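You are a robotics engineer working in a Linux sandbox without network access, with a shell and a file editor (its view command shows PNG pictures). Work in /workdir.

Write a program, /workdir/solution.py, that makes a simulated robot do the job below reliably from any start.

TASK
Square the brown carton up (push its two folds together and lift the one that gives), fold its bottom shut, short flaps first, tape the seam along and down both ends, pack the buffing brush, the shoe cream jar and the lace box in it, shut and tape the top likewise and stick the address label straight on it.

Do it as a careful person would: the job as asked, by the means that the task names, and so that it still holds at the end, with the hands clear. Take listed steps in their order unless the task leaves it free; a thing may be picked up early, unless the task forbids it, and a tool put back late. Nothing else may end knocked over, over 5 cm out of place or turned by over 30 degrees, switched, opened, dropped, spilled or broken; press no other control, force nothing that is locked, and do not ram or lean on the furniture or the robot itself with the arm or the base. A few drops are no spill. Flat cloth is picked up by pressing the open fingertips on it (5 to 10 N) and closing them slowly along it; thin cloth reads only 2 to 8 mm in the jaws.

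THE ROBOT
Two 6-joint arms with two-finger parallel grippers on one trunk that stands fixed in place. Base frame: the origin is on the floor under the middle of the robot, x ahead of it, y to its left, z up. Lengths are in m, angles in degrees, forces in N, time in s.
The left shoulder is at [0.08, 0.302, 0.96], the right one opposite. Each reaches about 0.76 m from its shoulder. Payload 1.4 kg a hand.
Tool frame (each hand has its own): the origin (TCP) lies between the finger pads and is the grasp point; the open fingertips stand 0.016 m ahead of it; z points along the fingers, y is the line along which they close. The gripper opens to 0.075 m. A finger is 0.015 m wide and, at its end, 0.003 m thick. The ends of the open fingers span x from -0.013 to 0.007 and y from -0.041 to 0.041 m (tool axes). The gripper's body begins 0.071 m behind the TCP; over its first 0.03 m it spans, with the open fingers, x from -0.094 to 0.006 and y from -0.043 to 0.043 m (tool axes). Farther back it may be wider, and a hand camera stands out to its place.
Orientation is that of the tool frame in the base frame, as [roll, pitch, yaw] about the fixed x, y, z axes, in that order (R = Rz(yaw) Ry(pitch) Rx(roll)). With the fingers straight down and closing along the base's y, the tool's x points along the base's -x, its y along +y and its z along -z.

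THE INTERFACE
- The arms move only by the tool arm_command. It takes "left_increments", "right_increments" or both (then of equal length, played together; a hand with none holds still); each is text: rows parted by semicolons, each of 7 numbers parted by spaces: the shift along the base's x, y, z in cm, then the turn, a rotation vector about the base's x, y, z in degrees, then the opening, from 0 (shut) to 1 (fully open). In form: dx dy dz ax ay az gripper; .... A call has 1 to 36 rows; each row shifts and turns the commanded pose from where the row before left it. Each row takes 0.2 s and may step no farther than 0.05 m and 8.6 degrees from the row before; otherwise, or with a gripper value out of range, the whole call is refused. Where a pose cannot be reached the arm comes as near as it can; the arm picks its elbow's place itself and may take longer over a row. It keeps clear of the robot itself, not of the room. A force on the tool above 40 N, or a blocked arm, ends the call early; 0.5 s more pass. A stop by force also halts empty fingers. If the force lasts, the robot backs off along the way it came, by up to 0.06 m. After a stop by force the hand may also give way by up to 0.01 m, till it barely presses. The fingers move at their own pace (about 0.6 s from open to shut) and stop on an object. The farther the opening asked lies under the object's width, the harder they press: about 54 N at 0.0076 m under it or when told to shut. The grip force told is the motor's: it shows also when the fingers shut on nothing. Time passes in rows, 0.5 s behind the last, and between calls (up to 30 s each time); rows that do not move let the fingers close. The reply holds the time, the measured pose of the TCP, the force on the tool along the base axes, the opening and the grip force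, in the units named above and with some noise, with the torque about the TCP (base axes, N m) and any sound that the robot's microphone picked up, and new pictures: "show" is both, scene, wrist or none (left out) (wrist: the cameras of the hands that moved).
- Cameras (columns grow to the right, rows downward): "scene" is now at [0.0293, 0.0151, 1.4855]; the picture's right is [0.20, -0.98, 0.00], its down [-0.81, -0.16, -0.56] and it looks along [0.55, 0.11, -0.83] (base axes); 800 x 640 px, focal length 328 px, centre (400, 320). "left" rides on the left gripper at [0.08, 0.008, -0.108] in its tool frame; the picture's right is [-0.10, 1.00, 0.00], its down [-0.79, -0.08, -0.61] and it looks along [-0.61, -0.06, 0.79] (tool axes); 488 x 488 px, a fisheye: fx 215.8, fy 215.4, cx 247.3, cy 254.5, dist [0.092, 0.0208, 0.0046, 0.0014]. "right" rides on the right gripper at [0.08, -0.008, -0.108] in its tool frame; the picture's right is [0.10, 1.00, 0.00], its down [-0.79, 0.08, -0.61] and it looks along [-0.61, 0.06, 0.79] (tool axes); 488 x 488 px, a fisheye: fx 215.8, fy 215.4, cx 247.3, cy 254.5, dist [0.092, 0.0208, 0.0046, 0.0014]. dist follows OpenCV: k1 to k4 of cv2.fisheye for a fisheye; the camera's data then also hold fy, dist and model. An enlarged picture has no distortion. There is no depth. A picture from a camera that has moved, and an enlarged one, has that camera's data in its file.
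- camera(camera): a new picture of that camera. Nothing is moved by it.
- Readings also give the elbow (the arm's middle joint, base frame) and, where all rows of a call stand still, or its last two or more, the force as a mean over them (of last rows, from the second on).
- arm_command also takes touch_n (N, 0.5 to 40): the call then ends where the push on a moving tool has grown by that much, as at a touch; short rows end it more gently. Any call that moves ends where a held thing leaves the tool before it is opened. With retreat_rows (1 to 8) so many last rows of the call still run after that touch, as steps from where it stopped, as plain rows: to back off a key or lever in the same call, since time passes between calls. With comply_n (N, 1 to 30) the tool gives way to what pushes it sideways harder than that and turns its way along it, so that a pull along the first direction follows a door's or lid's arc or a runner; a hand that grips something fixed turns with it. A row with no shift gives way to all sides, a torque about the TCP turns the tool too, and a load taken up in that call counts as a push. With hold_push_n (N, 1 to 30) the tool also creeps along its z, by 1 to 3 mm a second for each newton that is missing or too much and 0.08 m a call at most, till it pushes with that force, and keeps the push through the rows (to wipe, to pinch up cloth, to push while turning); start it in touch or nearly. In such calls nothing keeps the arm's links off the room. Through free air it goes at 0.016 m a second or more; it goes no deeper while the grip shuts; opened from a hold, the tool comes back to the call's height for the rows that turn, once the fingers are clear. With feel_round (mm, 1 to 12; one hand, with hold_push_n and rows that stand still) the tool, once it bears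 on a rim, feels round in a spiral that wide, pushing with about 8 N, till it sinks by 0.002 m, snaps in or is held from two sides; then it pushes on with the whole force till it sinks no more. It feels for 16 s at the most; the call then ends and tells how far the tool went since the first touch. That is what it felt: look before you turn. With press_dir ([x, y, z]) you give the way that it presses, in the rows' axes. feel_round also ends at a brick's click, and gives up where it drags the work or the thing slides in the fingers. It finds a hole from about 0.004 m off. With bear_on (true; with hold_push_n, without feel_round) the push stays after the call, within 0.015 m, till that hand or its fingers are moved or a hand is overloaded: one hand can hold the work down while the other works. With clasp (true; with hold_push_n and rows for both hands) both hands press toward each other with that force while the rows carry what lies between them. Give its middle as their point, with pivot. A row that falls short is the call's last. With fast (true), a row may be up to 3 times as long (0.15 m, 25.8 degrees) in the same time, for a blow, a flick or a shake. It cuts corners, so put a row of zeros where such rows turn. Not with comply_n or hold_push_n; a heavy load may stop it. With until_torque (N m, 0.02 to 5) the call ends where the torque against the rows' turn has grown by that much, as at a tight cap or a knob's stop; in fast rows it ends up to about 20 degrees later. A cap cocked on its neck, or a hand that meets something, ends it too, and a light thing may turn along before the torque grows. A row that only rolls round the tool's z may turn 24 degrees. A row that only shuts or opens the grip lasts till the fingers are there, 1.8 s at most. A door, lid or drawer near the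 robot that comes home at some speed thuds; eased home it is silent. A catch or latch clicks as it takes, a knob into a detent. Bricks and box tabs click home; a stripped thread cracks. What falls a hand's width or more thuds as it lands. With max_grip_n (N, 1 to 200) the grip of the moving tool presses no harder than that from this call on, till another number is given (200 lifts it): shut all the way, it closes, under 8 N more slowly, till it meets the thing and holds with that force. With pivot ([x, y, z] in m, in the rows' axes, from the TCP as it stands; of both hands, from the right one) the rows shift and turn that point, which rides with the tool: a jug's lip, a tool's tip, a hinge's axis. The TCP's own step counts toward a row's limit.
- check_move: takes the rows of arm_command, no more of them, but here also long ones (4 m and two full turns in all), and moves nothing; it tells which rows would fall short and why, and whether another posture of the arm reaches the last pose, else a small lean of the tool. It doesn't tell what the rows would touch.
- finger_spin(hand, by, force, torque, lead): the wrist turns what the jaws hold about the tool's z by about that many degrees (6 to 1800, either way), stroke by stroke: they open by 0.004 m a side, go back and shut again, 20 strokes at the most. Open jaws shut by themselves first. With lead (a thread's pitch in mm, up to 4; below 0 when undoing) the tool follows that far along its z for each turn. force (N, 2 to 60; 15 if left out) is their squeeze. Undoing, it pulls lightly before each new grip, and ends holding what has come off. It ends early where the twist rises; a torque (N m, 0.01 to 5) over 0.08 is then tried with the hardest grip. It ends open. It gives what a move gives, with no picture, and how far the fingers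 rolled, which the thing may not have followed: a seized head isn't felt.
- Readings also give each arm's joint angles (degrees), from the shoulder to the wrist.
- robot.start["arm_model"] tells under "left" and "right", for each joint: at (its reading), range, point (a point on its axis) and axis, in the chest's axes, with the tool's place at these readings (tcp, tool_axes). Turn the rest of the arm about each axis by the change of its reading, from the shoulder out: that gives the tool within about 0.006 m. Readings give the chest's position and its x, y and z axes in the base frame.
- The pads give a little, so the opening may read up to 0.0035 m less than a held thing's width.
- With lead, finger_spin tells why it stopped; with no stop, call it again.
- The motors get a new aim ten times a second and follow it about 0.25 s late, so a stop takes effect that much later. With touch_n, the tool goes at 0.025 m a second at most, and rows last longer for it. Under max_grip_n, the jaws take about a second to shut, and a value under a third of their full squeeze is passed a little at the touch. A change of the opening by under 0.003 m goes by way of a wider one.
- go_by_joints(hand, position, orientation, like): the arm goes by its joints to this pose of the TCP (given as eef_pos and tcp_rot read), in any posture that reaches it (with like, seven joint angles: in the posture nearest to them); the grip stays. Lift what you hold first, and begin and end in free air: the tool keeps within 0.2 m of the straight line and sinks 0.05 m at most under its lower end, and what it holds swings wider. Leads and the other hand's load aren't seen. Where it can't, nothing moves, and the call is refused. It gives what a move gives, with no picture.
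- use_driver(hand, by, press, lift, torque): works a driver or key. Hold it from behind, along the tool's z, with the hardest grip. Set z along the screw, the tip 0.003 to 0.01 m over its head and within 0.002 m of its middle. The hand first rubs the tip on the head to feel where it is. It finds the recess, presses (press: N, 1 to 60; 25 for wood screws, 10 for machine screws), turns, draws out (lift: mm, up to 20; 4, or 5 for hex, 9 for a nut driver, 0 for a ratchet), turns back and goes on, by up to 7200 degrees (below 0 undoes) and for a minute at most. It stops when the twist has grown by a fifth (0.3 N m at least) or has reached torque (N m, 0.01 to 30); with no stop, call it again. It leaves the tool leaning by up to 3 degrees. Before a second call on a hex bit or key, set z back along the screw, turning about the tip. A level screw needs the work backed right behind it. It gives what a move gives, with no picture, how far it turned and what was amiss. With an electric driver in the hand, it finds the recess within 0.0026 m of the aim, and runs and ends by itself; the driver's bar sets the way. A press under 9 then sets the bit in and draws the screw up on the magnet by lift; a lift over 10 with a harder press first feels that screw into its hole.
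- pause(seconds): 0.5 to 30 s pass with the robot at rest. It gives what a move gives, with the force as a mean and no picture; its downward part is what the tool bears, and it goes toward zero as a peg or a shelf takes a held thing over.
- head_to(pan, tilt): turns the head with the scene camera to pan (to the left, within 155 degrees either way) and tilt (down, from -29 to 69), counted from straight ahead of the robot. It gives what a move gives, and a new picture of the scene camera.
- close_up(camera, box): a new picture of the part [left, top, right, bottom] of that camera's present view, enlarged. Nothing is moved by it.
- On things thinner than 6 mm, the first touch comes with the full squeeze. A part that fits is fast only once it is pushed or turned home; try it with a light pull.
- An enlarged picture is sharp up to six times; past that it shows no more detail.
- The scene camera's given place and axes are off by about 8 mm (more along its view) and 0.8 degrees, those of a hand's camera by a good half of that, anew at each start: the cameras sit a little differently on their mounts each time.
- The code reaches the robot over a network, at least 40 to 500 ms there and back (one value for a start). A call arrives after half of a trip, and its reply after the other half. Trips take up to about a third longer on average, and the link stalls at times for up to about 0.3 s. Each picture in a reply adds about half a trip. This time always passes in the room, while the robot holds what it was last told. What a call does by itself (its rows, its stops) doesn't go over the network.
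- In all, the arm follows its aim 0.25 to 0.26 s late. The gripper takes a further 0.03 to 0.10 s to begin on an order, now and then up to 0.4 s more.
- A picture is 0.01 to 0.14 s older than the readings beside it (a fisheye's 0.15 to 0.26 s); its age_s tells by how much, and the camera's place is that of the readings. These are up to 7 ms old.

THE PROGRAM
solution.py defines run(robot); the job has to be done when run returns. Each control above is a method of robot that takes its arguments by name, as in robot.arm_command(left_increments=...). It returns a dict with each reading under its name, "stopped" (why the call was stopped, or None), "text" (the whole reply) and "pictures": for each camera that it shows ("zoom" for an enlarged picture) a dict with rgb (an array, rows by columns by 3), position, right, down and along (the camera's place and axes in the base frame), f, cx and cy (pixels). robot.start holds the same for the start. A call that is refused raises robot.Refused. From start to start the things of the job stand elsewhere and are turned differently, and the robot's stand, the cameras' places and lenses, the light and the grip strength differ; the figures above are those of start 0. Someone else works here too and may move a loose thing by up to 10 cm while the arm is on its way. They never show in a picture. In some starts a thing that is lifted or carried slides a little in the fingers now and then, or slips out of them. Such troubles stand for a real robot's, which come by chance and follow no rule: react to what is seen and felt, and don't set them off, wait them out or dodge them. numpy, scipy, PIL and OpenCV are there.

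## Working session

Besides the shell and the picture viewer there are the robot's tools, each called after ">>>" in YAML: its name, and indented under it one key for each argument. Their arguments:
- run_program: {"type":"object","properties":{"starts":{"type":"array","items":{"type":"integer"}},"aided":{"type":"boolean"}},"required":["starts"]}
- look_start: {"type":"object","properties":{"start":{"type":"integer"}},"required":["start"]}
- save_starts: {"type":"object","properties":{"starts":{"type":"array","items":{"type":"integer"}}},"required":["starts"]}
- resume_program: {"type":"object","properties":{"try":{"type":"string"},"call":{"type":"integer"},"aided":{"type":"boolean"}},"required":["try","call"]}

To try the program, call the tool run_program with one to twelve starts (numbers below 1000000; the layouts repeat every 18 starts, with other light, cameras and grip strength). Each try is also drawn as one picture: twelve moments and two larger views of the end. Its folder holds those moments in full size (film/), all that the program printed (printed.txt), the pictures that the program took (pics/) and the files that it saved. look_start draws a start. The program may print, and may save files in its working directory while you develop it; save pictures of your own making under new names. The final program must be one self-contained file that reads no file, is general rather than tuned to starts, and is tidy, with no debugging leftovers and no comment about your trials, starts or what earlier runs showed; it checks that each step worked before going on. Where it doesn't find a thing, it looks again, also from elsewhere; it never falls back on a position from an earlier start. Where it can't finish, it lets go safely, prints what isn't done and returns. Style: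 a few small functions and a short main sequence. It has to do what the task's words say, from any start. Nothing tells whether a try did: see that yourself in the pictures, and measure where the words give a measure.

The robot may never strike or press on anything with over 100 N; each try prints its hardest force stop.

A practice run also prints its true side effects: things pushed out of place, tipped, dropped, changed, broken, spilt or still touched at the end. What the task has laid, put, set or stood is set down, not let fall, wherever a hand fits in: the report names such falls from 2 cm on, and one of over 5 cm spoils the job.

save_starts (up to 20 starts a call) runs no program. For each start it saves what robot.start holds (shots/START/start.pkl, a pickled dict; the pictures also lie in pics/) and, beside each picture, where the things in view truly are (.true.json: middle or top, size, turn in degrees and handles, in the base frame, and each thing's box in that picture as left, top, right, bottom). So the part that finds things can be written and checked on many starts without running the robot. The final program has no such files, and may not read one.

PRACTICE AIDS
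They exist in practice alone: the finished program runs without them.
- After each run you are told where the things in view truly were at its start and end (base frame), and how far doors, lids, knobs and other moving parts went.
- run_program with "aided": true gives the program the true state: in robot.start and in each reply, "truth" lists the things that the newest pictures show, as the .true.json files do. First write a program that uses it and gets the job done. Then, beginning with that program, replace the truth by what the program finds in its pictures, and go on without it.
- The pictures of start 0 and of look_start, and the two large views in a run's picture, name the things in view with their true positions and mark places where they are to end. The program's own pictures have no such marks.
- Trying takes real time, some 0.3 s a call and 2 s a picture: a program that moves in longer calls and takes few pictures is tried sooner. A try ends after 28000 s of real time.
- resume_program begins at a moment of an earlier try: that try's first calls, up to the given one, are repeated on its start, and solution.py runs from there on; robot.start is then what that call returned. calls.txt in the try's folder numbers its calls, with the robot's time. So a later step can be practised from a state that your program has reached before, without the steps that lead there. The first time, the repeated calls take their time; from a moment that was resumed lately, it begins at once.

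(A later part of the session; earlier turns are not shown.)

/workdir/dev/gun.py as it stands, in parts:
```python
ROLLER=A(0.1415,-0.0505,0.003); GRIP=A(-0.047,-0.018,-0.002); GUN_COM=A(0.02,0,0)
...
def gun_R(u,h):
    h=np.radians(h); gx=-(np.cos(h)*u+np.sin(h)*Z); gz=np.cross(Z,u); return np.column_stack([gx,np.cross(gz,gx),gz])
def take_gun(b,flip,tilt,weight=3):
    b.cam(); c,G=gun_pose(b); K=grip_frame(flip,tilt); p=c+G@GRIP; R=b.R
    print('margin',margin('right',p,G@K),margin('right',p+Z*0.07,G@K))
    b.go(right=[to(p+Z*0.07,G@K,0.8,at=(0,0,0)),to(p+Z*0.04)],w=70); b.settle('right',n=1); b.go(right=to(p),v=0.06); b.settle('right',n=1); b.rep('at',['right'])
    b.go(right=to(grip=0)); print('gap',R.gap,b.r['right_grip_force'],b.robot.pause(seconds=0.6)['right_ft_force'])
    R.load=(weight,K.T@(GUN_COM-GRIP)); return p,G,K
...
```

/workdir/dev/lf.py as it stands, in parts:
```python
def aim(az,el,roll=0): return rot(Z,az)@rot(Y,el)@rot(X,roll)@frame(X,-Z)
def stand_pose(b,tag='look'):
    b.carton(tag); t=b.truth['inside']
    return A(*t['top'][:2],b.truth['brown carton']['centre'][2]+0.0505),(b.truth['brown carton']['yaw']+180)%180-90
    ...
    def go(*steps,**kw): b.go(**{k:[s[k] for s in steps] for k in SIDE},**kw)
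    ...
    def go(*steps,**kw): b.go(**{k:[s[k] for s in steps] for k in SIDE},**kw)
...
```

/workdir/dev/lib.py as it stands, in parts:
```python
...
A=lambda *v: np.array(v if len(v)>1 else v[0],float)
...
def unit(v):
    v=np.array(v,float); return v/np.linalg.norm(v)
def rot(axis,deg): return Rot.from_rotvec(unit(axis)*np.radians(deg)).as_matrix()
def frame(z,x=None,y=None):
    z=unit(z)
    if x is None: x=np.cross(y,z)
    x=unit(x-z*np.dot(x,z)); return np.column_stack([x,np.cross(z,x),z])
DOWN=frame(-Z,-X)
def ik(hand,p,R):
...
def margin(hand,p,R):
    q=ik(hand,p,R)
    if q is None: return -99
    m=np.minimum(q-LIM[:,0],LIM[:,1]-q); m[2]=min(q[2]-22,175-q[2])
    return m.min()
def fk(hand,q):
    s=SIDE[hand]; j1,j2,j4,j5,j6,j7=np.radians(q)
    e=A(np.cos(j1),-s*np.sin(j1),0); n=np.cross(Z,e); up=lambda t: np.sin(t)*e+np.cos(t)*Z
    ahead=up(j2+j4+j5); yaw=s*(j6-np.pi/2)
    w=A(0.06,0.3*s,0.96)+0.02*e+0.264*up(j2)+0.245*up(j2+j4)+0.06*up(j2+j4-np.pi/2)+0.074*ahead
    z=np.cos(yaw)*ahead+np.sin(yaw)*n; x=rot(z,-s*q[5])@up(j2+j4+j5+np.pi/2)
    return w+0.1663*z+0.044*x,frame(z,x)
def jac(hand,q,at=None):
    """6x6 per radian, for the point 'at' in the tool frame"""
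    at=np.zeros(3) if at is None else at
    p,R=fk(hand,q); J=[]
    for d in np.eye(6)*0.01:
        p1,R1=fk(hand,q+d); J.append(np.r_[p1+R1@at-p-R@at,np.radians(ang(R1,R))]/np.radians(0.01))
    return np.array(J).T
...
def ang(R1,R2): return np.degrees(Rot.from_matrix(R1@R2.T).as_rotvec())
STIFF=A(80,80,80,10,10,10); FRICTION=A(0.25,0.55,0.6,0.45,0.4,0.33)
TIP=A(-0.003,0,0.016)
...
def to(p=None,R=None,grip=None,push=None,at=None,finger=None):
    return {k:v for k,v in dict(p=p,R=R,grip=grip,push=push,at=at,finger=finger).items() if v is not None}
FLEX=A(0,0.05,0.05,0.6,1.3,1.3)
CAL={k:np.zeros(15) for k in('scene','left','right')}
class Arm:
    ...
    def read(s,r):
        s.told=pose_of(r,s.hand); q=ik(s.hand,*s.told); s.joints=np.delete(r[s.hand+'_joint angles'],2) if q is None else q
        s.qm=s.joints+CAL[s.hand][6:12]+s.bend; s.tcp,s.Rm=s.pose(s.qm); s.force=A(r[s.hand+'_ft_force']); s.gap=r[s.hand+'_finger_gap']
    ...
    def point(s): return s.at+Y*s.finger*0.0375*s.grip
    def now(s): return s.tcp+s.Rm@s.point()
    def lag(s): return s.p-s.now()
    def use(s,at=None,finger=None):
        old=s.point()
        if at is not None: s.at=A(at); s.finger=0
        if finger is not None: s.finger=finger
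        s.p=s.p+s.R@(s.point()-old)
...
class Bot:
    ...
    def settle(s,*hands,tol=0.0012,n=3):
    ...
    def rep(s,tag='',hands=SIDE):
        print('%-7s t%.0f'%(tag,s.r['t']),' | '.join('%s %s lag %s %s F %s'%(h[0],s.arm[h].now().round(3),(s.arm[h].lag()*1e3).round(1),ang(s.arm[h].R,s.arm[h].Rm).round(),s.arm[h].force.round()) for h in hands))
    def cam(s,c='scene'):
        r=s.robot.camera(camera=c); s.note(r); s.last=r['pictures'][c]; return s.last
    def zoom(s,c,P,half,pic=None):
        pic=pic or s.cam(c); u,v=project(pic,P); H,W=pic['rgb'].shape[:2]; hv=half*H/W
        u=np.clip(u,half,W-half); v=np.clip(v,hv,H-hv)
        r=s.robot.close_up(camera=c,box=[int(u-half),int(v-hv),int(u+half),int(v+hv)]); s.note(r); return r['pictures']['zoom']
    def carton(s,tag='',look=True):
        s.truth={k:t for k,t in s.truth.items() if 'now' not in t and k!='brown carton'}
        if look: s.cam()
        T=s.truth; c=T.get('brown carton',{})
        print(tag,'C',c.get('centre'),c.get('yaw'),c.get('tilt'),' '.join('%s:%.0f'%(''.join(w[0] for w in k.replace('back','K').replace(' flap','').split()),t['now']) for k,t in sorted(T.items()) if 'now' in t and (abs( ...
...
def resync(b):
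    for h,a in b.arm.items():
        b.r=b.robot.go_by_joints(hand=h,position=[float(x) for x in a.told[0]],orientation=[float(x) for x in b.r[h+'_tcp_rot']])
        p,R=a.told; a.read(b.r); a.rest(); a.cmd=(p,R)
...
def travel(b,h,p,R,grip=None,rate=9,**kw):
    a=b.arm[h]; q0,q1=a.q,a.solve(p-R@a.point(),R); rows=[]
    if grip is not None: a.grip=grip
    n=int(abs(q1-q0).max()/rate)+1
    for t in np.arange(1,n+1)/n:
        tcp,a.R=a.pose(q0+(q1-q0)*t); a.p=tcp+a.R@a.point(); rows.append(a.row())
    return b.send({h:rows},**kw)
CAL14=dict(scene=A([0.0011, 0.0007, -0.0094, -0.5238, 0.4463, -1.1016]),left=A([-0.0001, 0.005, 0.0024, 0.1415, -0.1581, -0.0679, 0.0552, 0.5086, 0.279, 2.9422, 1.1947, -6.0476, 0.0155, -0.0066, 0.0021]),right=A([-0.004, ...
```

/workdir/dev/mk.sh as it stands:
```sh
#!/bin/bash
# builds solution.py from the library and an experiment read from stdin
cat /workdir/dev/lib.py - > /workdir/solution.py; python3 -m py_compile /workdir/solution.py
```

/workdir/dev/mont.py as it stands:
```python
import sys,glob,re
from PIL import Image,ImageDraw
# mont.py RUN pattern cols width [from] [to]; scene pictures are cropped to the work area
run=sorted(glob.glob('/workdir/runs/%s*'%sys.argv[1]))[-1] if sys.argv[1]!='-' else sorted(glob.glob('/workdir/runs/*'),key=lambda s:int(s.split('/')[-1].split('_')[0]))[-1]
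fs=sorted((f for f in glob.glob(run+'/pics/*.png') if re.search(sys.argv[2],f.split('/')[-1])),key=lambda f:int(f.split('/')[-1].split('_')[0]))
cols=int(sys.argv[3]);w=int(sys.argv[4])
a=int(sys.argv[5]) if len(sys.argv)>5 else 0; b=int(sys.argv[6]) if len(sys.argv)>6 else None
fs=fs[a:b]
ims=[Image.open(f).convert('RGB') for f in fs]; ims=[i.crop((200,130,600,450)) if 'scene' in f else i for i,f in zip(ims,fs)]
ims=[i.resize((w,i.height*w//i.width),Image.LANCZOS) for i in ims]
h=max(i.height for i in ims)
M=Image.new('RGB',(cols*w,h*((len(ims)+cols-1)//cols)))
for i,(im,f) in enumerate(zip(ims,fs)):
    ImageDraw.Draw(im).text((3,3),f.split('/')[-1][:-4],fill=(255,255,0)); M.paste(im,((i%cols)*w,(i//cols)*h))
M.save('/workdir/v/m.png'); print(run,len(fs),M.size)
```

View /workdir/v/m.png

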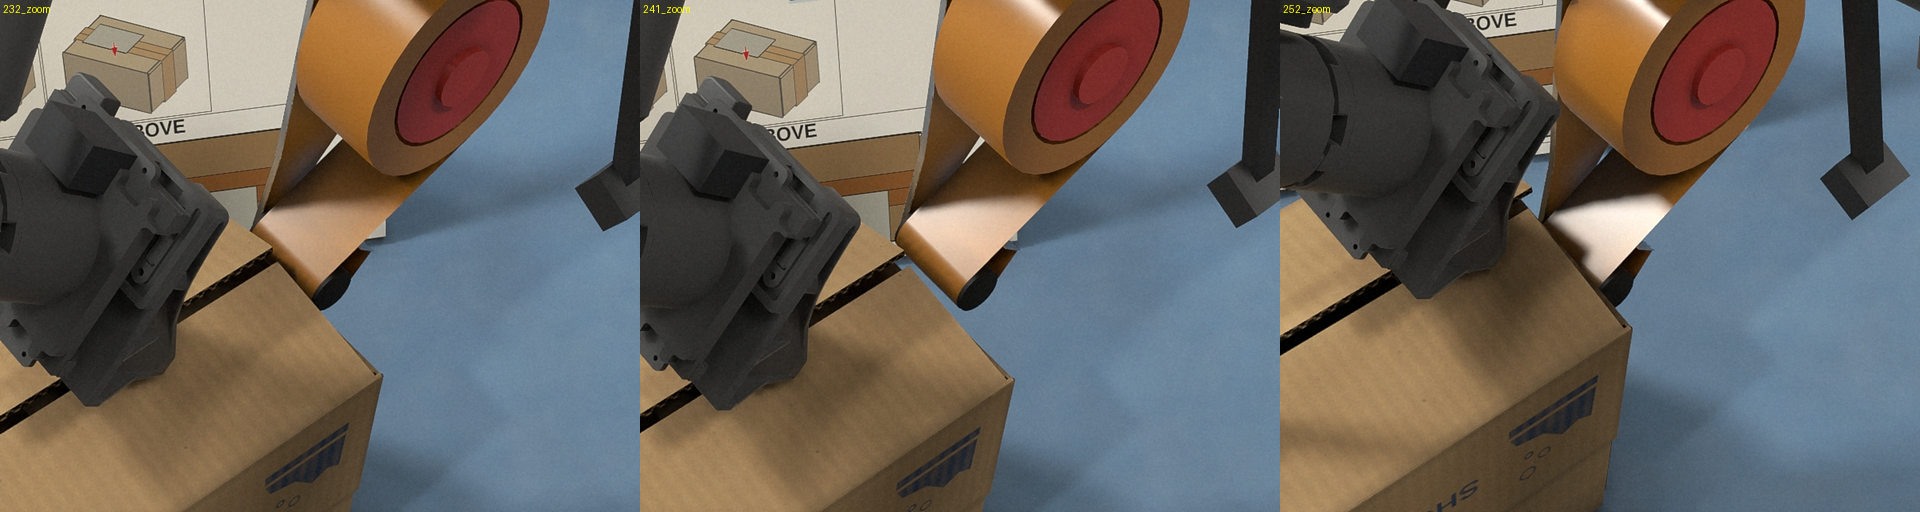

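View /workdir/runs/051_start14/film.png

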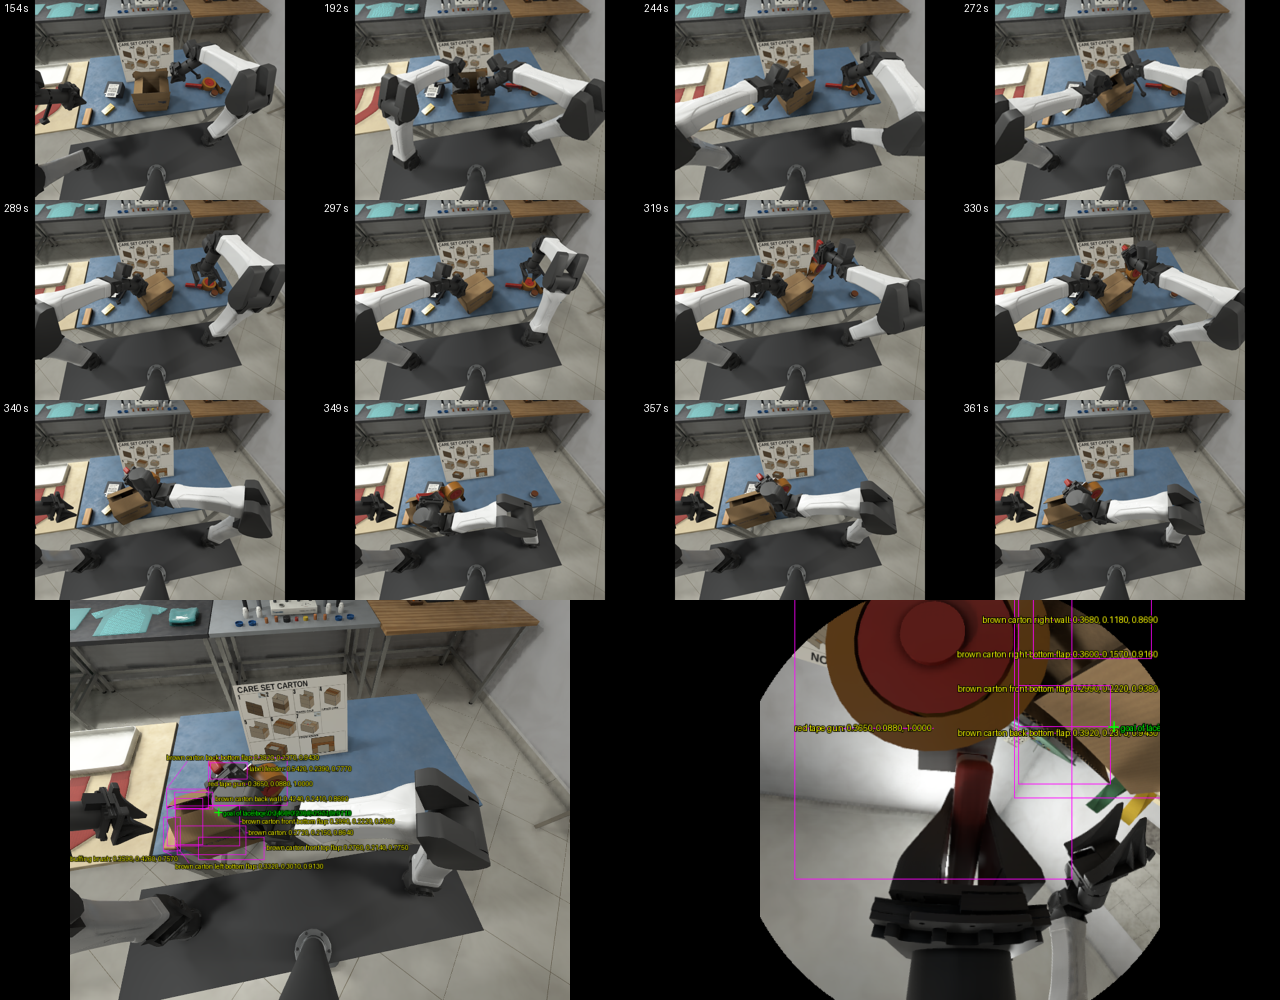

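```bash
cd /workdir; cat > dev/ta.py <<'E'
def fetch_gun(b,u):
    travel(b,'right',A(0.42,-0.43,0.93),DOWN,0.8)
    p,G,K=take_gun(b,1,10,4); b.go(right=to(p+Z*0.08),v=0.05)
    b.go(right=[to(A(0.42,-0.40,0.93),rot(Z,-150)@K),to(A(0.47,-0.30,1.07),gun_R(u,90)@K)]); b.R.use(K.T@(ROLLER-GRIP)); return K
LOG=[]
def gun_truth(b,K,fix=False):
    b.cam(); t=b.truth['red tape gun']; G=b.R.Rm@K.T; mine=b.R.tcp-G@GRIP; hd=A(t['handles'][0])-t['centre']
    LOG.append((b.R.joints.tolist(),b.R.push.tolist(),b.R.at.tolist(),t))
    w=np.cross(unit(G@A(-0.097,-0.018,0)),unit(hd)); roller=A(t['centre'])+Rot.from_rotvec(w).as_matrix()@G@ROLLER
    if fix: b.R.use(b.R.Rm.T@(roller-b.R.tcp))
    return roller
def stiffness(a): J=jac(a.hand,a.q,a.point())[:3]; return np.linalg.inv(J@np.diag(1/STIFF)@J.T)
def felt(a):
    J=jac(a.hand,a.q,a.point())[:3]; tau=np.radians(a.q-a.qm)*STIFF; W=1/np.sqrt(STIFF)
    return a.push+np.linalg.lstsq(J.T*W[:,None],tau*W,rcond=None)[0]
def tape(b,c,yaw):
    F=rot(Z,yaw); u=F@Y; K=fetch_gun(b,u); R=b.R; state=dict(T=0.,side=0.)
    def at(l,h,e,push=0): return to(c+u*l+Z*h,gun_R(u,e)@K,push=push)
    def show(tag,zoom=True):
        b.carton(tag)
        if zoom: b.zoom('scene',R.now(),75,b.last)
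    def step(l,h,e,way,N,tries=2):
        w=np.radians(way); t=np.cos(w)*u+np.sin(w)*Z; n=np.cos(w)*Z-np.sin(w)*u
        for _ in range(tries):
            b.go(right=at(l,h,e,t*state['T']+F@X*state['side']-n*N),v=0.04); err=R.lag(); k=stiffness(R)@(err-n*(n@err))
            state['T']=np.clip(state['T']+0.6*k@t,0,14); state['side']=np.clip(state['side']+0.6*k@F@X,-4,4)
            if np.linalg.norm(err-n*(n@err))<0.005: break
        print('   l %4.0f h %3.0f at'%(l*1e3,h*1e3),(F.T@(R.now()-c)*1e3).round(),'true',(F.T@(gun_truth(b,K)-c)*1e3).round(),'T %.1f side %.1f'%(state['T'],state['side']),'felt',(F.T@felt(R)).round(1),'C',(F.T@(A(b.truth['inside']['top'])-c)*1e3).round() if 'inside' in b.truth else '')
    b.go(right=at(-0.15,-0.04,88)); b.settle('right'); gun_truth(b,K,True); b.go(right=at(-0.145,-0.045,88)); b.settle('right'); print(len(open('/dev/null').read()),'by',b.r['t'])
    b.go(right=[at(-0.1256,-0.045,88),at(-0.1256,-0.045,88,u*3)],v=0.03)
    for h in(-0.045,-0.035,-0.025,-0.012,0): step(-0.1256,h,88,90,4,3)
    show('wall')
    step(-0.1256,0.012,88,90,0,3); step(-0.1256,0.022,88,90,0,3); show('above')
    step(-0.11,0.022,88,45,0,3); step(-0.1,0.018,88,0,0,3); show('edge')
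    for l in(-0.1,-0.085,-0.07,-0.055): step(l,0.014,88,0,6)
    show('top')
E
(cat dev/lf.py dev/gun.py dev/ta.py; cat <<'E'
def run(robot):
    CAL.update(CAL14); b=Bot(robot); resync(b); c,yaw=stand_pose(b); F=rot(Z,yaw)
    b.L.use(TIP,0); b.go([to(c+F@A(0,0.08,0.008),F@aim(-90,45),push=-Z*6),to(c+F@A(0,0.01,0.008))],v=0.06); b.rep(); b.carton('slid')
    for N in(12,16,19): b.go(to(push=-Z*N)); b.rep('N%d'%N,['left'])
    c,yaw=stand_pose(b); b.rep(); tape(b,c,yaw)
E
) | dev/mk.sh
```

```text
(no output)
```

>>> resume_program:
  try: "050_start14"
  call: 156
  aided: true

```text
start 14: the program crashed; ended at 302 s after 11 calls; force stops 0; side effects: care carton back bottom is still touched; care carton front bottom is still touched; picture: runs/053_start14/film.png
truly, at the start (base frame, m): buffing brush middle [0.392, 0.166, 0.757], turned -3.0 degrees; brown carton inside top [0.372, -0.023, 0.818], turned -85.0 degrees; shoe cream jar middle [0.402, -0.534, 0.76], turned -166.0 degrees; lace box middle [0.396, 0.291, 0.752], turned 132.0 degrees; address label middle [0.518, 0.237, 0.815], turned -98.0 degrees; brown carton back bottom flap middle [0.341, -0.176, 0.751], turned to 0.0 degrees (shut 90.0, open 0.0); brown carton front bottom flap middle [0.328, -0.027, 0.742], turned to 0.0 degrees (shut 90.0, open 0.0); brown carton left bottom flap middle [0.329, 0.009, 0.748], turned to 0.0 degrees (shut 90.0, open 0.0); brown carton back wall middle [0.429, -0.169, 0.751], turned to 178.0 degrees (shut 90.0, open 0.0); brown carton left wall middle [0.413, 0.016, 0.748], turned to 2.0 degrees (shut 90.0, open 0.0); brown carton back top flap middle [0.518, -0.161, 0.751], turned to 0.0 degrees (shut 90.0, open 0.0); brown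 carton front top flap middle [0.505, -0.012, 0.742], turned to 0.0 degrees (shut 90.0, open 0.0); brown carton left top flap middle [0.498, 0.023, 0.748], turned to 0.0 degrees (shut 90.0, open 0.0); label feeder middle [0.543, 0.233, 0.777], turned -98.0 degrees; red tape gun middle [0.556, -0.381, 0.769], turned 8.0 degrees; leaflet middle [0.736, -0.05, 0.873], turned -89.0 degrees
truly, at the end (base frame, m): brown carton middle [0.37, -0.098, 0.866], turned -62.0 degrees; buffing brush middle [0.359, 0.426, 0.757], turned -6.0 degrees; brown carton inside top [0.437, -0.061, 0.911], turned -62.0 degrees; shoe cream jar middle [0.401, -0.534, 0.76], turned -166.0 degrees; lace box middle [0.396, 0.291, 0.752], turned 132.0 degrees; address label middle [0.516, 0.245, 0.815], turned -102.0 degrees; brown carton back bottom flap middle [0.473, -0.044, 0.925], turned to 78.6 degrees (shut 90.0, open 0.0); brown carton front bottom flap middle [0.403, -0.08, 0.923], turned to 81.1 degrees (shut 90.0, open 0.0); brown carton left bottom flap middle [0.403, 0.003, 0.914], turned to 89.2 degrees (shut 90.0, open 0.0); brown carton right bottom flap middle [0.473, -0.127, 0.914], turned to 89.1 degrees (shut 90.0, open 0.0); brown carton back wall middle [0.506, -0.026, 0.866], turned to 90.7 degrees (shut 90.0, open 0.0); brown carton left wall middle [0.385, 0.037, 0.866], turned to 89.3 degrees (shut 90.0, open 0.0); brown carton right wall middle [0.491, -0.161, 0.866], turned to 89.3 degrees (shut 90.0, open 0.0); brown carton back top flap middle [0.506, -0.027, 0.778], turned to 0.6 degrees (shut 90.0, open 0.0); brown carton front top flap middle [0.37, -0.098, 0.778], turned to -0.0 degrees (shut 90.0, open 0.0); brown carton left top flap middle [0.385, 0.036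, 0.782], turned to 0.8 degrees (shut 90.0, open 0.0)
truly, parts that move: brown carton back bottom flap turns from 90 (shut) to 0 (open) degrees: 0 at the start, 0 to 90.4 on the way, 78.6 at the end; brown carton front bottom flap turns from 90 (shut) to 0 (open) degrees: 0 at the start, 0 to 90.3 on the way, 81.1 at the end; brown carton left bottom flap turns from 90 (shut) to 0 (open) degrees: 0 at the start, 0 to 90.7 on the way, 89.2 at the end; brown carton back wall turns from 90 (shut) to 0 (open) degrees: 178 at the start, 90.7 to 178 on the way, 90.7 at the end; brown carton left wall turns from 90 (shut) to 0 (open) degrees: 2 at the start, 2 to 89.3 on the way, 89.3 at the end; brown carton back top flap turns from 90 (shut) to 0 (open) degrees: 0 at the start, 0 to 1.3 on the way, 0.6 at the end; brown carton front top flap turns from 90 (shut) to 0 (open) degrees: 0 at the start, -0.8 to 0 on the way, -0 at the end; brown carton left top flap turns from 90 (shut) to 0 (open) degrees: 0 at the start, 0 to 0.8 on the way, 0.8 at the end
look C [0.368, -0.094, 0.866] -62.0 90 Kb:78 Kt:1 Kw:91 fb:80 lb:89 lw:89 rb:89 rw:89
        t294 l [ 0.434 -0.05   0.932] lag [-2.9  1.7 -7.3] [ 1.  1. -0.] F [-3.  3.  5.] | r [ 0.347 -0.331  1.002] lag [-0.   0.  -0.1] [0. 0. 0.] F [-1. -0. -0.]
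slid C [0.368, -0.094, 0.866] -62.0 90 Kb:84 Kt:1 Kw:91 fb:85 lb:89 lw:89 rb:89 rw:89
N12     t296 l [ 0.433 -0.05   0.927] lag [-1.9  1.6 -2.3] [ 0.  1. -0.] F [-1.  0. 11.]
N16     t297 l [ 0.434 -0.05   0.927] lag [-3.1  2.2 -2.7] [0. 0. 0.] F [-0.  1. 15.]
   >> t299 ['stopped in row 1 (left hand): the arm was blocked (hand on something outside); the commanded pose is now the measured one']
N19     t299 l [ 0.445 -0.064  0.945] lag [0. 0. 0.] [0. 0. 0.] F [-0. -0.  3.]
look C [0.37, -0.098, 0.866] -62.0 90 Kb:79 Kw:91 fb:82 lb:89 lw:89 rb:89 rw:89
        t299 l [ 0.445 -0.064  0.945] lag [0. 0. 0.] [0. 0. 0.] F [-0. -0.  3.] | r [ 0.347 -0.331  1.002] lag [0. 0. 0.] [0. 0. 0.] F [ 0. -1. -0.]
Traceback (most recent call last):
  File "solution.py", line 294, in run
    c,yaw=stand_pose(b); b.rep(); tape(b,c,yaw)
                                  ~~~~^^^^^^^^^
  File "solution.py", line 270, in tape
    F=rot(Z,yaw); u=F@Y; K=fetch_gun(b,u); R=b.R; state=dict(T=0.,side=0.)
                           ~~~~~~~~~^^^^^
  File "solution.py", line 256, in fetch_gun
    p,G,K=take_gun(b,1,10,4); b.go(right=to(p+Z*0.08),v=0.05)
          ~~~~~~~~^^^^^^^^^^
  File "solution.py", line 246, in take_gun
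    b.cam(); c,G=gun_pose(b); K=grip_frame(flip,tilt); p=c+G@GRIP; R=b.R
                 ~~~~~~~~^^^
  File "solution.py", line 240, in gun_pose
    t=b.truth['red tape gun']; print('gun',t['centre'],t['yaw'],t['tilt']); return A(t['centre']),rot(Z,t['yaw'])
      ~~~~~~~^^^^^^^^^^^^^^^^
KeyError: 'red tape gun'
```

```bash
cd /workdir; cat > /tmp/t.py <<'E'
exec(open('dev/lib.py').read()); exec(open('dev/lf.py').read())
def off(h,p,R,at,push):
    q=ik(h,p-R@at,R); tau=jac(h,q,at)[:3].T@push; dq=np.degrees(tau/STIFF)+FLEX*tau
    p1,R1=fk(h,q+dq); p0,R0=fk(h,q); return dq.round(1),'tcp',(np.linalg.norm(p1-p0)*1e3).round(),((p1-p0)*1e3).round(),'ang',np.linalg.norm(ang(R1,R0)).round()
c=A(0.436,-0.057,0.9165); F=rot(Z,28)
for l,N in((0.08,16),(0.01,16),(0.01,19),(-0.01,21),(-0.01,24)):
    print(l,N,*off('left',c+F@A(0,l,0.008),F@aim(-90,45),TIP,-Z*N))
for el in (55,65,75): print(el,*off('left',c+F@A(0,0.01,0.008),F@aim(-90,el),TIP,-Z*19), margin('left',c+F@A(0,0.01,0.008),F@aim(-90,el)))
a=X;l=Y
print('crack',*off('right',A(0.42,-0.28,0.75),rot(a,20)@frame(-Z,-a),TIP,l*24)); print(*off('left',A(0.42,0.1,0.75),rot(a,-38)@frame(-Z,-a),TIP,-Z*6-l*18))
E
python3 /tmp/t.py; grep -l "blocked" runs/*/printed.txt; grep -h "blocked" runs/*/printed.txt | cut -c1-150
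```

```text
0.08 16 [-0.   5.2  4.6 13.9  3.9 -0. ] tcp 118.0 [-65.  58. -80.] ang 24.0
0.01 16 [-0.   6.   4.7 14.4  3.3 -0. ] tcp 130.0 [-64.  63. -93.] ang 25.0
0.01 19 [-0.   7.1  5.6 17.1  3.9 -0. ] tcp 152.0 [ -78.   77. -106.] ang 30.0
-0.01 21 [-0.   8.2  6.2 19.   4.1 -0. ] tcp 171.0 [ -87.   88. -118.] ang 34.0
-0.01 24 [-0.   9.3  7.1 21.7  4.7 -0. ] tcp 193.0 [-101.  102. -129.] ang 38.0
55 [-0.   7.1  5.2 12.8  3.  -0. ] tcp 127.0 [-62.  64. -91.] ang 25.0 52.646280491851634
65 [-0.   7.1  4.6  8.1  1.7 -0. ] tcp 102.0 [-44.  45. -80.] ang 20.0 33.81258470997536
75 [ 0.   7.1  3.8  3.   0.3 -0. ] tcp 80.0 [-23.  22. -73.] ang 14.0 1.5625512124395868
crack [  6.2   0.4   0.8   3.9 -29.    6.5] tcp 123.0 [-20. 112.  49.] ang 30.0
[  4.6   1.1  -0.3  -5.4 -11.7   3. ] tcp 60.0 [-13. -55.  20.] ang 13.0
runs/006_start8/printed.txt
runs/034_start14/printed.txt
runs/038_start14/printed.txt
runs/052_start14/printed.txt
runs/053_start14/printed.txt
   >> stopped in row 4 (left hand): the arm was blocked; the commanded pose is now the measured one ['stops so far: 1', 'stopped in row 4 (left hand):
   >> stopped in row 2 (right hand): the arm was blocked (hand on something outside); the commanded pose is now the measured one ['stops so far: 2', '
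   >> t215 ['stopped in row 13 (left hand): the arm was blocked (hand on something outside); the commanded pose is now the measured one']
   >> t199 ['stopped in row 5 (left hand): the arm was blocked (hand on something outside); the commanded pose is now the measured one']
   >> t296 ['stopped in row 16 (left hand): the arm was blocked (hand on something outside); the commanded pose is now the measured one']
   >> t299 ['stopped in row 1 (left hand): the arm was blocked (hand on something outside); the commanded pose is now the measured one']
```

```bash
cd /workdir; sed -i "s/ print(len(open('\/dev\/null').read()),'by',b.r\['t'\])//; s/b.settle('right');$/b.settle('right')/" dev/ta.py; (cat dev/lf.py dev/gun.py dev/ta.py; cat <<'E'
def run(robot):
    CAL.update(CAL14); b=Bot(robot); resync(b); c,yaw=stand_pose(b); F=rot(Z,yaw)
    b.L.use(TIP,0); b.go([to(c+F@A(0,0.08,0.008),F@aim(-90,45),push=-Z*6),to(c+F@A(0,0.005,0.009),F@aim(-90,52))],v=0.06)
    b.go(to(push=-Z*17)); c,yaw=stand_pose(b); b.rep(); tape(b,c,yaw)
E
) | dev/mk.sh
```

```text
(no output)
```

>>> resume_program:
  try: "050_start14"
  call: 156
  aided: true

```text
start 14: the program ran to its end; ended at 365 s after 68 calls; force stops 0; side effects: care carton back bottom is still touched; care carton front bottom is still touched; care gun is still touched; picture: runs/054_start14/film.png
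truly, at the start (base frame, m): buffing brush middle [0.392, 0.166, 0.757], turned -3.0 degrees; brown carton inside top [0.372, -0.023, 0.818], turned -85.0 degrees; shoe cream jar middle [0.402, -0.534, 0.76], turned -166.0 degrees; lace box middle [0.396, 0.291, 0.752], turned 132.0 degrees; address label middle [0.518, 0.237, 0.815], turned -98.0 degrees; brown carton back bottom flap middle [0.341, -0.176, 0.751], turned to 0.0 degrees (shut 90.0, open 0.0); brown carton front bottom flap middle [0.328, -0.027, 0.742], turned to 0.0 degrees (shut 90.0, open 0.0); brown carton left bottom flap middle [0.329, 0.009, 0.748], turned to 0.0 degrees (shut 90.0, open 0.0); brown carton back wall middle [0.429, -0.169, 0.751], turned to 178.0 degrees (shut 90.0, open 0.0); brown carton left wall middle [0.413, 0.016, 0.748], turned to 2.0 degrees (shut 90.0, open 0.0); brown carton back top flap middle [0.518, -0.161, 0.751], turned to 0.0 degrees (shut 90.0, open 0.0); brown carton front top flap middle [0.505, -0.012, 0.742], turned to 0.0 degrees (shut 90.0, open 0.0); brown carton left top flap middle [0.498, 0.023, 0.748], turned to 0.0 degrees (shut 90.0, open 0.0); label feeder middle [0.543, 0.233, 0.777], turned -98.0 degrees; red tape gun middle [0.556, -0.381, 0.769], turned 8.0 degrees; leaflet middle [0.736, -0.05, 0.873], turned -89.0 degrees
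truly, at the end (base frame, m): brown carton middle [0.393, -0.143, 0.866], turned -62.0 degrees; buffing brush middle [0.359, 0.426, 0.757], turned -6.0 degrees; brown carton inside top [0.46, -0.107, 0.911], turned -62.0 degrees; shoe cream jar middle [0.394, -0.531, 0.76], turned -167.0 degrees; lace box middle [0.396, 0.291, 0.752], turned 132.0 degrees; address label middle [0.516, 0.245, 0.815], turned -102.0 degrees; brown carton left bottom flap middle [0.426, -0.042, 0.913], turned to 90.1 degrees (shut 90.0, open 0.0); brown carton left wall middle [0.408, -0.009, 0.866], turned to 89.6 degrees (shut 90.0, open 0.0); red tape gun middle [0.504, -0.198, 1.074], turned -50.0 degrees; brown carton back bottom flap middle [0.495, -0.089, 0.917], turned to 90.3 degrees (shut 90.0, open 0.0); brown carton front bottom flap middle [0.426, -0.125, 0.917], turned to 90.3 degrees (shut 90.0, open 0.0); brown carton back wall middle [0.528, -0.071, 0.866], turned to 90.4 degrees (shut 90.0, open 0.0); brown carton left top flap middle [0.408, -0.009, 0.781], turned to 0.8 degrees (shut 90.0, open 0.0); brown carton right bottom flap middle [0.496, -0.172, 0.913], turned to 90.2 degrees (shut 90.0, open 0.0); brown carton back top flap middle [0.528, -0.071, 0.778], turned to 0.2 degrees (shut 90.0, open 0.0); brown carton front top flap middle [0.393, -0.143, 0.778], turned to 0.2 degrees (shut 90.0, open 0.0)
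truly, parts that move: brown carton back bottom flap turns from 90 (shut) to 0 (open) degrees: 0 at the start, 0 to 90.4 on the way, 90.3 at the end; brown carton front bottom flap turns from 90 (shut) to 0 (open) degrees: 0 at the start, 0 to 90.3 on the way, 90.3 at the end; brown carton left bottom flap turns from 90 (shut) to 0 (open) degrees: 0 at the start, 0 to 90.7 on the way, 90.1 at the end; brown carton back wall turns from 90 (shut) to 0 (open) degrees: 178 at the start, 90.4 to 178 on the way, 90.4 at the end; brown carton left wall turns from 90 (shut) to 0 (open) degrees: 2 at the start, 2 to 89.6 on the way, 89.6 at the end; brown carton back top flap turns from 90 (shut) to 0 (open) degrees: 0 at the start, 0 to 1.3 on the way, 0.2 at the end; brown carton front top flap turns from 90 (shut) to 0 (open) degrees: 0 at the start, -0.8 to 0.2 on the way, 0.2 at the end; brown carton left top flap turns from 90 (shut) to 0 (open) degrees: 0 at the start, 0 to 0.8 on the way, 0.8 at the end
look C [0.368, -0.094, 0.866] -62.0 90 Kb:78 Kt:1 Kw:91 fb:80 lb:89 lw:89 rb:89 rw:89
look C [0.393, -0.143, 0.866] -62.0 90 Kb:90 Kw:90 fb:90 lb:90 lw:90 rb:90 rw:90
        t296 l [ 0.43  -0.044  0.925] lag [ 3.2 -8.1  0.7] [-2. -1. -1.] F [-2.  2. 18.] | r [ 0.347 -0.331  1.002] lag [-0.   0.  -0.1] [0. 0. 0.] F [-0.  1. -0.]
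gun [0.491, -0.479, 0.769] -105.0 0
margin 35.52707636551888 28.1074358260732
at      t306 r [ 0.486 -0.429  0.766] lag [-0.1 -0.4  0.8] [-0.  0. -0.] F [-6. -0.  1.]
gap 0.0219 52.5 [-4.3, 0.2, 1.3]
   >> t329 ['heard: rip']
   l -126 h -45 at [  -1. -128.  -45.] true [  -3. -127.  -47.] T 0.0 side 0.2 felt [ 0.5  4.3 -0.2] C [-1. -0. -5.]
   l -126 h -35 at [  -1. -129.  -38.] true [  -4. -125.  -39.] T 0.4 side -0.0 felt [-0.1  4.3  0.7] C [-1. -0. -5.]
   >> t333 ['heard: rip']
   l -126 h -25 at [   1. -129.  -25.] true [  -1. -126.  -26.] T 0.6 side -0.3 felt [-0.3  4.2  0.7] C [-1. -0. -5.]
   >> t334 ['heard: rip']
   l -126 h -12 at [   1. -129.  -11.] true [  -3. -127.  -12.] T 0.6 side -0.4 felt [-0.4  4.2  0.6] C [-1. -0. -5.]
   l -126 h   0 at [   2. -129.    1.] true [   0. -121.    7.] T 0.7 side -0.6 felt [-0.7  4.2  0.7] C [-1. -0. -5.]
wall C [0.393, -0.143, 0.866] -62.0 90 Kb:90 Kw:90 fb:90 lb:90 lw:90 rb:90
   l -126 h  12 at [   3. -125.   20.] true [   1. -127.   19.] T 0.0 side 1.1 felt [ 1.5 -0.1 -1.6] C [-1. -0. -5.]
   l -126 h  22 at [   8. -128.   33.] true [   7. -130.   33.] T 0.0 side 0.7 felt [ 0.6 -0.  -1.1] C [-1. -0. -5.]
above C [0.393, -0.143, 0.866] -62.0 90 Kb:90 Kw:90 fb:90 lb:90 lw:90 rb:90
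   l -110 h  22 at [   1. -107.   24.] true [  -3. -108.   24.] T 0.1 side -0.7 felt [-0.7  0.1 -0.2] C [-1. -0. -5.]
   l -100 h  18 at [ -2. -97.  17.] true [ -6. -99.  16.] T 0.0 side 0.7 felt [ 0.8 -0.1 -0.4] C [-1. -0. -5.]
edge C [0.393, -0.143, 0.866] -62.0 90 Kb:90 Kw:90 fb:90 lb:90 lw:90 rb:90
   >> t356 ['heard: rip']
   l -100 h  14 at [ -1. -97.  17.] true [ -6. -99.  14.] T 0.0 side 0.8 felt [ 1.9 -0.2 -7.3] C [-1. -0. -5.]
   l  -85 h  14 at [  4. -91.  18.] true [ -3. -94.  14.] T 0.4 side -0.7 felt [ 0.1  0.6 -6.3] C [-1. -0. -5.]
   >> t360 ['heard: rip']
   l  -70 h  14 at [  3. -74.  19.] true [ -5. -75.  15.] T 0.9 side -2.1 felt [-0.9  1.1 -6.9] C [-1. -0. -5.]
   >> t363 ['heard: rip']
   l  -55 h  14 at [  0. -57.  19.] true [ -9. -58.  14.] T 1.0 side -2.1 felt [-0.4  1.2 -7.8] C [-1. -0. -5.]
top C [0.393, -0.143, 0.866] -62.0 90 Kb:90 Kw:90 fb:90 lb:90 lw:90 rb:90
```

```bash
cd /workdir; ls runs | tail -3; python3 dev/mont.py 054_start14 zoom 2 800
```

```text
052_start14
053_start14
054_start14
/workdir/runs/054_start14 4 (1600, 1280)
```

View /workdir/v/m.png

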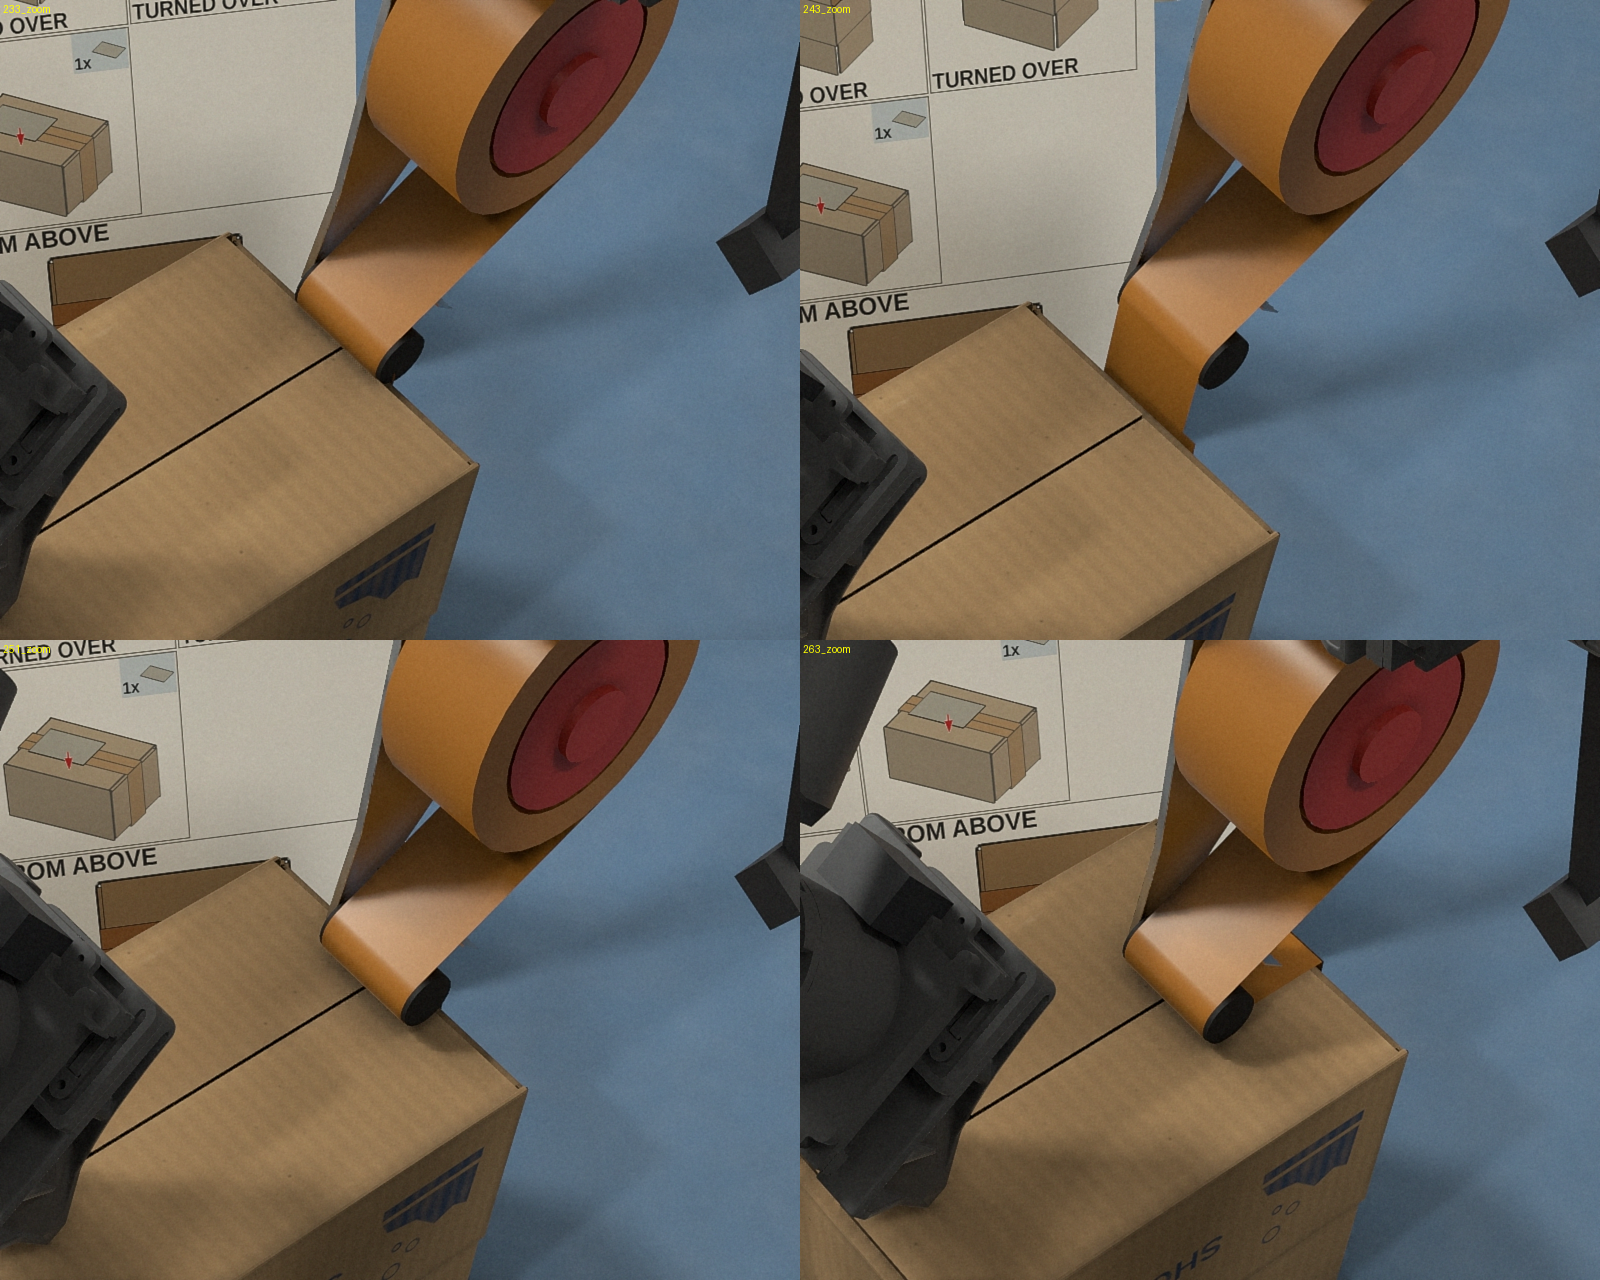

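```bash
cd /workdir; tail -3 runs/054_start14/calls.txt; python3 - <<'E'
s=open('dev/ta.py').read()
i=s.index("    b.go(right=at(-0.15,-0.04,88))")
s=s[:i]+'''    b.go(right=at(-0.15,-0.04,88)); b.settle('right'); gun_truth(b,K,True); b.go(right=at(-0.145,-0.045,88)); b.settle('right')
    b.go(right=[at(-0.1256,-0.045,88),at(-0.1256,-0.045,88,u*3)],v=0.03)
    for h in(-0.045,-0.025,-0.008): step(-0.1256,h,88,90,4,2)
    step(-0.1256,0.002,88,90,1,1); step(-0.121,0.012,88,45,0,1); step(-0.11,0.016,88,0,0,2)
    for l in(-0.105,-0.08,-0.05,-0.02): step(l,0.015,88,0,6)
    show('top')
    b.go(to(push=0),v=0.05); b.go([to(b.L.p+Z*0.02+u*0.05),to(A(0.3,0.40,0.95))]); show('left off',False)
    for l,e in((0.01,78),(0.04,66),(0.07,55),(0.1,45)): step(l,0.016,e,0,6)
    show('end')
    step(0.108,0.015,45,0,1,1); step(0.118,0.013,45,-30,0,1); step(0.126,0.004,45,-60,0,2)
    for h in(-0.012,-0.035,-0.055): step(0.1256,h,45,-90,0.5,2)
    show('down')
    for e in(55,62,70,78): step(0.1256+max(0,0.0235*np.sin(np.radians(e))-0.0115*np.cos(np.radians(e))-0.013),-0.055,e,-90,0.5,1); b.cam('right')
    show('tilt')
    b.go(right=at(0.16,-0.055,70),v=0.03); b.go(right=at(0.16,0.05,70),v=0.08); b.go(right=at(-0.2,0.08,88)); b.carton('away'); b.zoom('scene',c,75,b.last)
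    b.go(to(c+u*0.22-Z*0.03-F@X*0.08,F@aim(-80,20),1,at=(0,0,0))); b.zoom('left',c+u*0.11-Z*0.03,100)
'''
open('dev/ta.py','w').write(s)
E
(cat dev/lf.py dev/gun.py dev/ta.py; cat <<'E'
def run(robot):
    CAL.update(CAL14); b=Bot(robot); resync(b); c,yaw=stand_pose(b); F=rot(Z,yaw)
    b.L.use(TIP,0); b.go(to(c+F@A(0,0.08,0.008),F@aim(-90,45),push=-Z*16),v=0.06)
    c,yaw=stand_pose(b); b.rep(); tape(b,c,yaw)
E
) | dev/mk.sh
```

```text
222 363.5 s camera
223 364.1 s camera
224 364.6 s close_up
```

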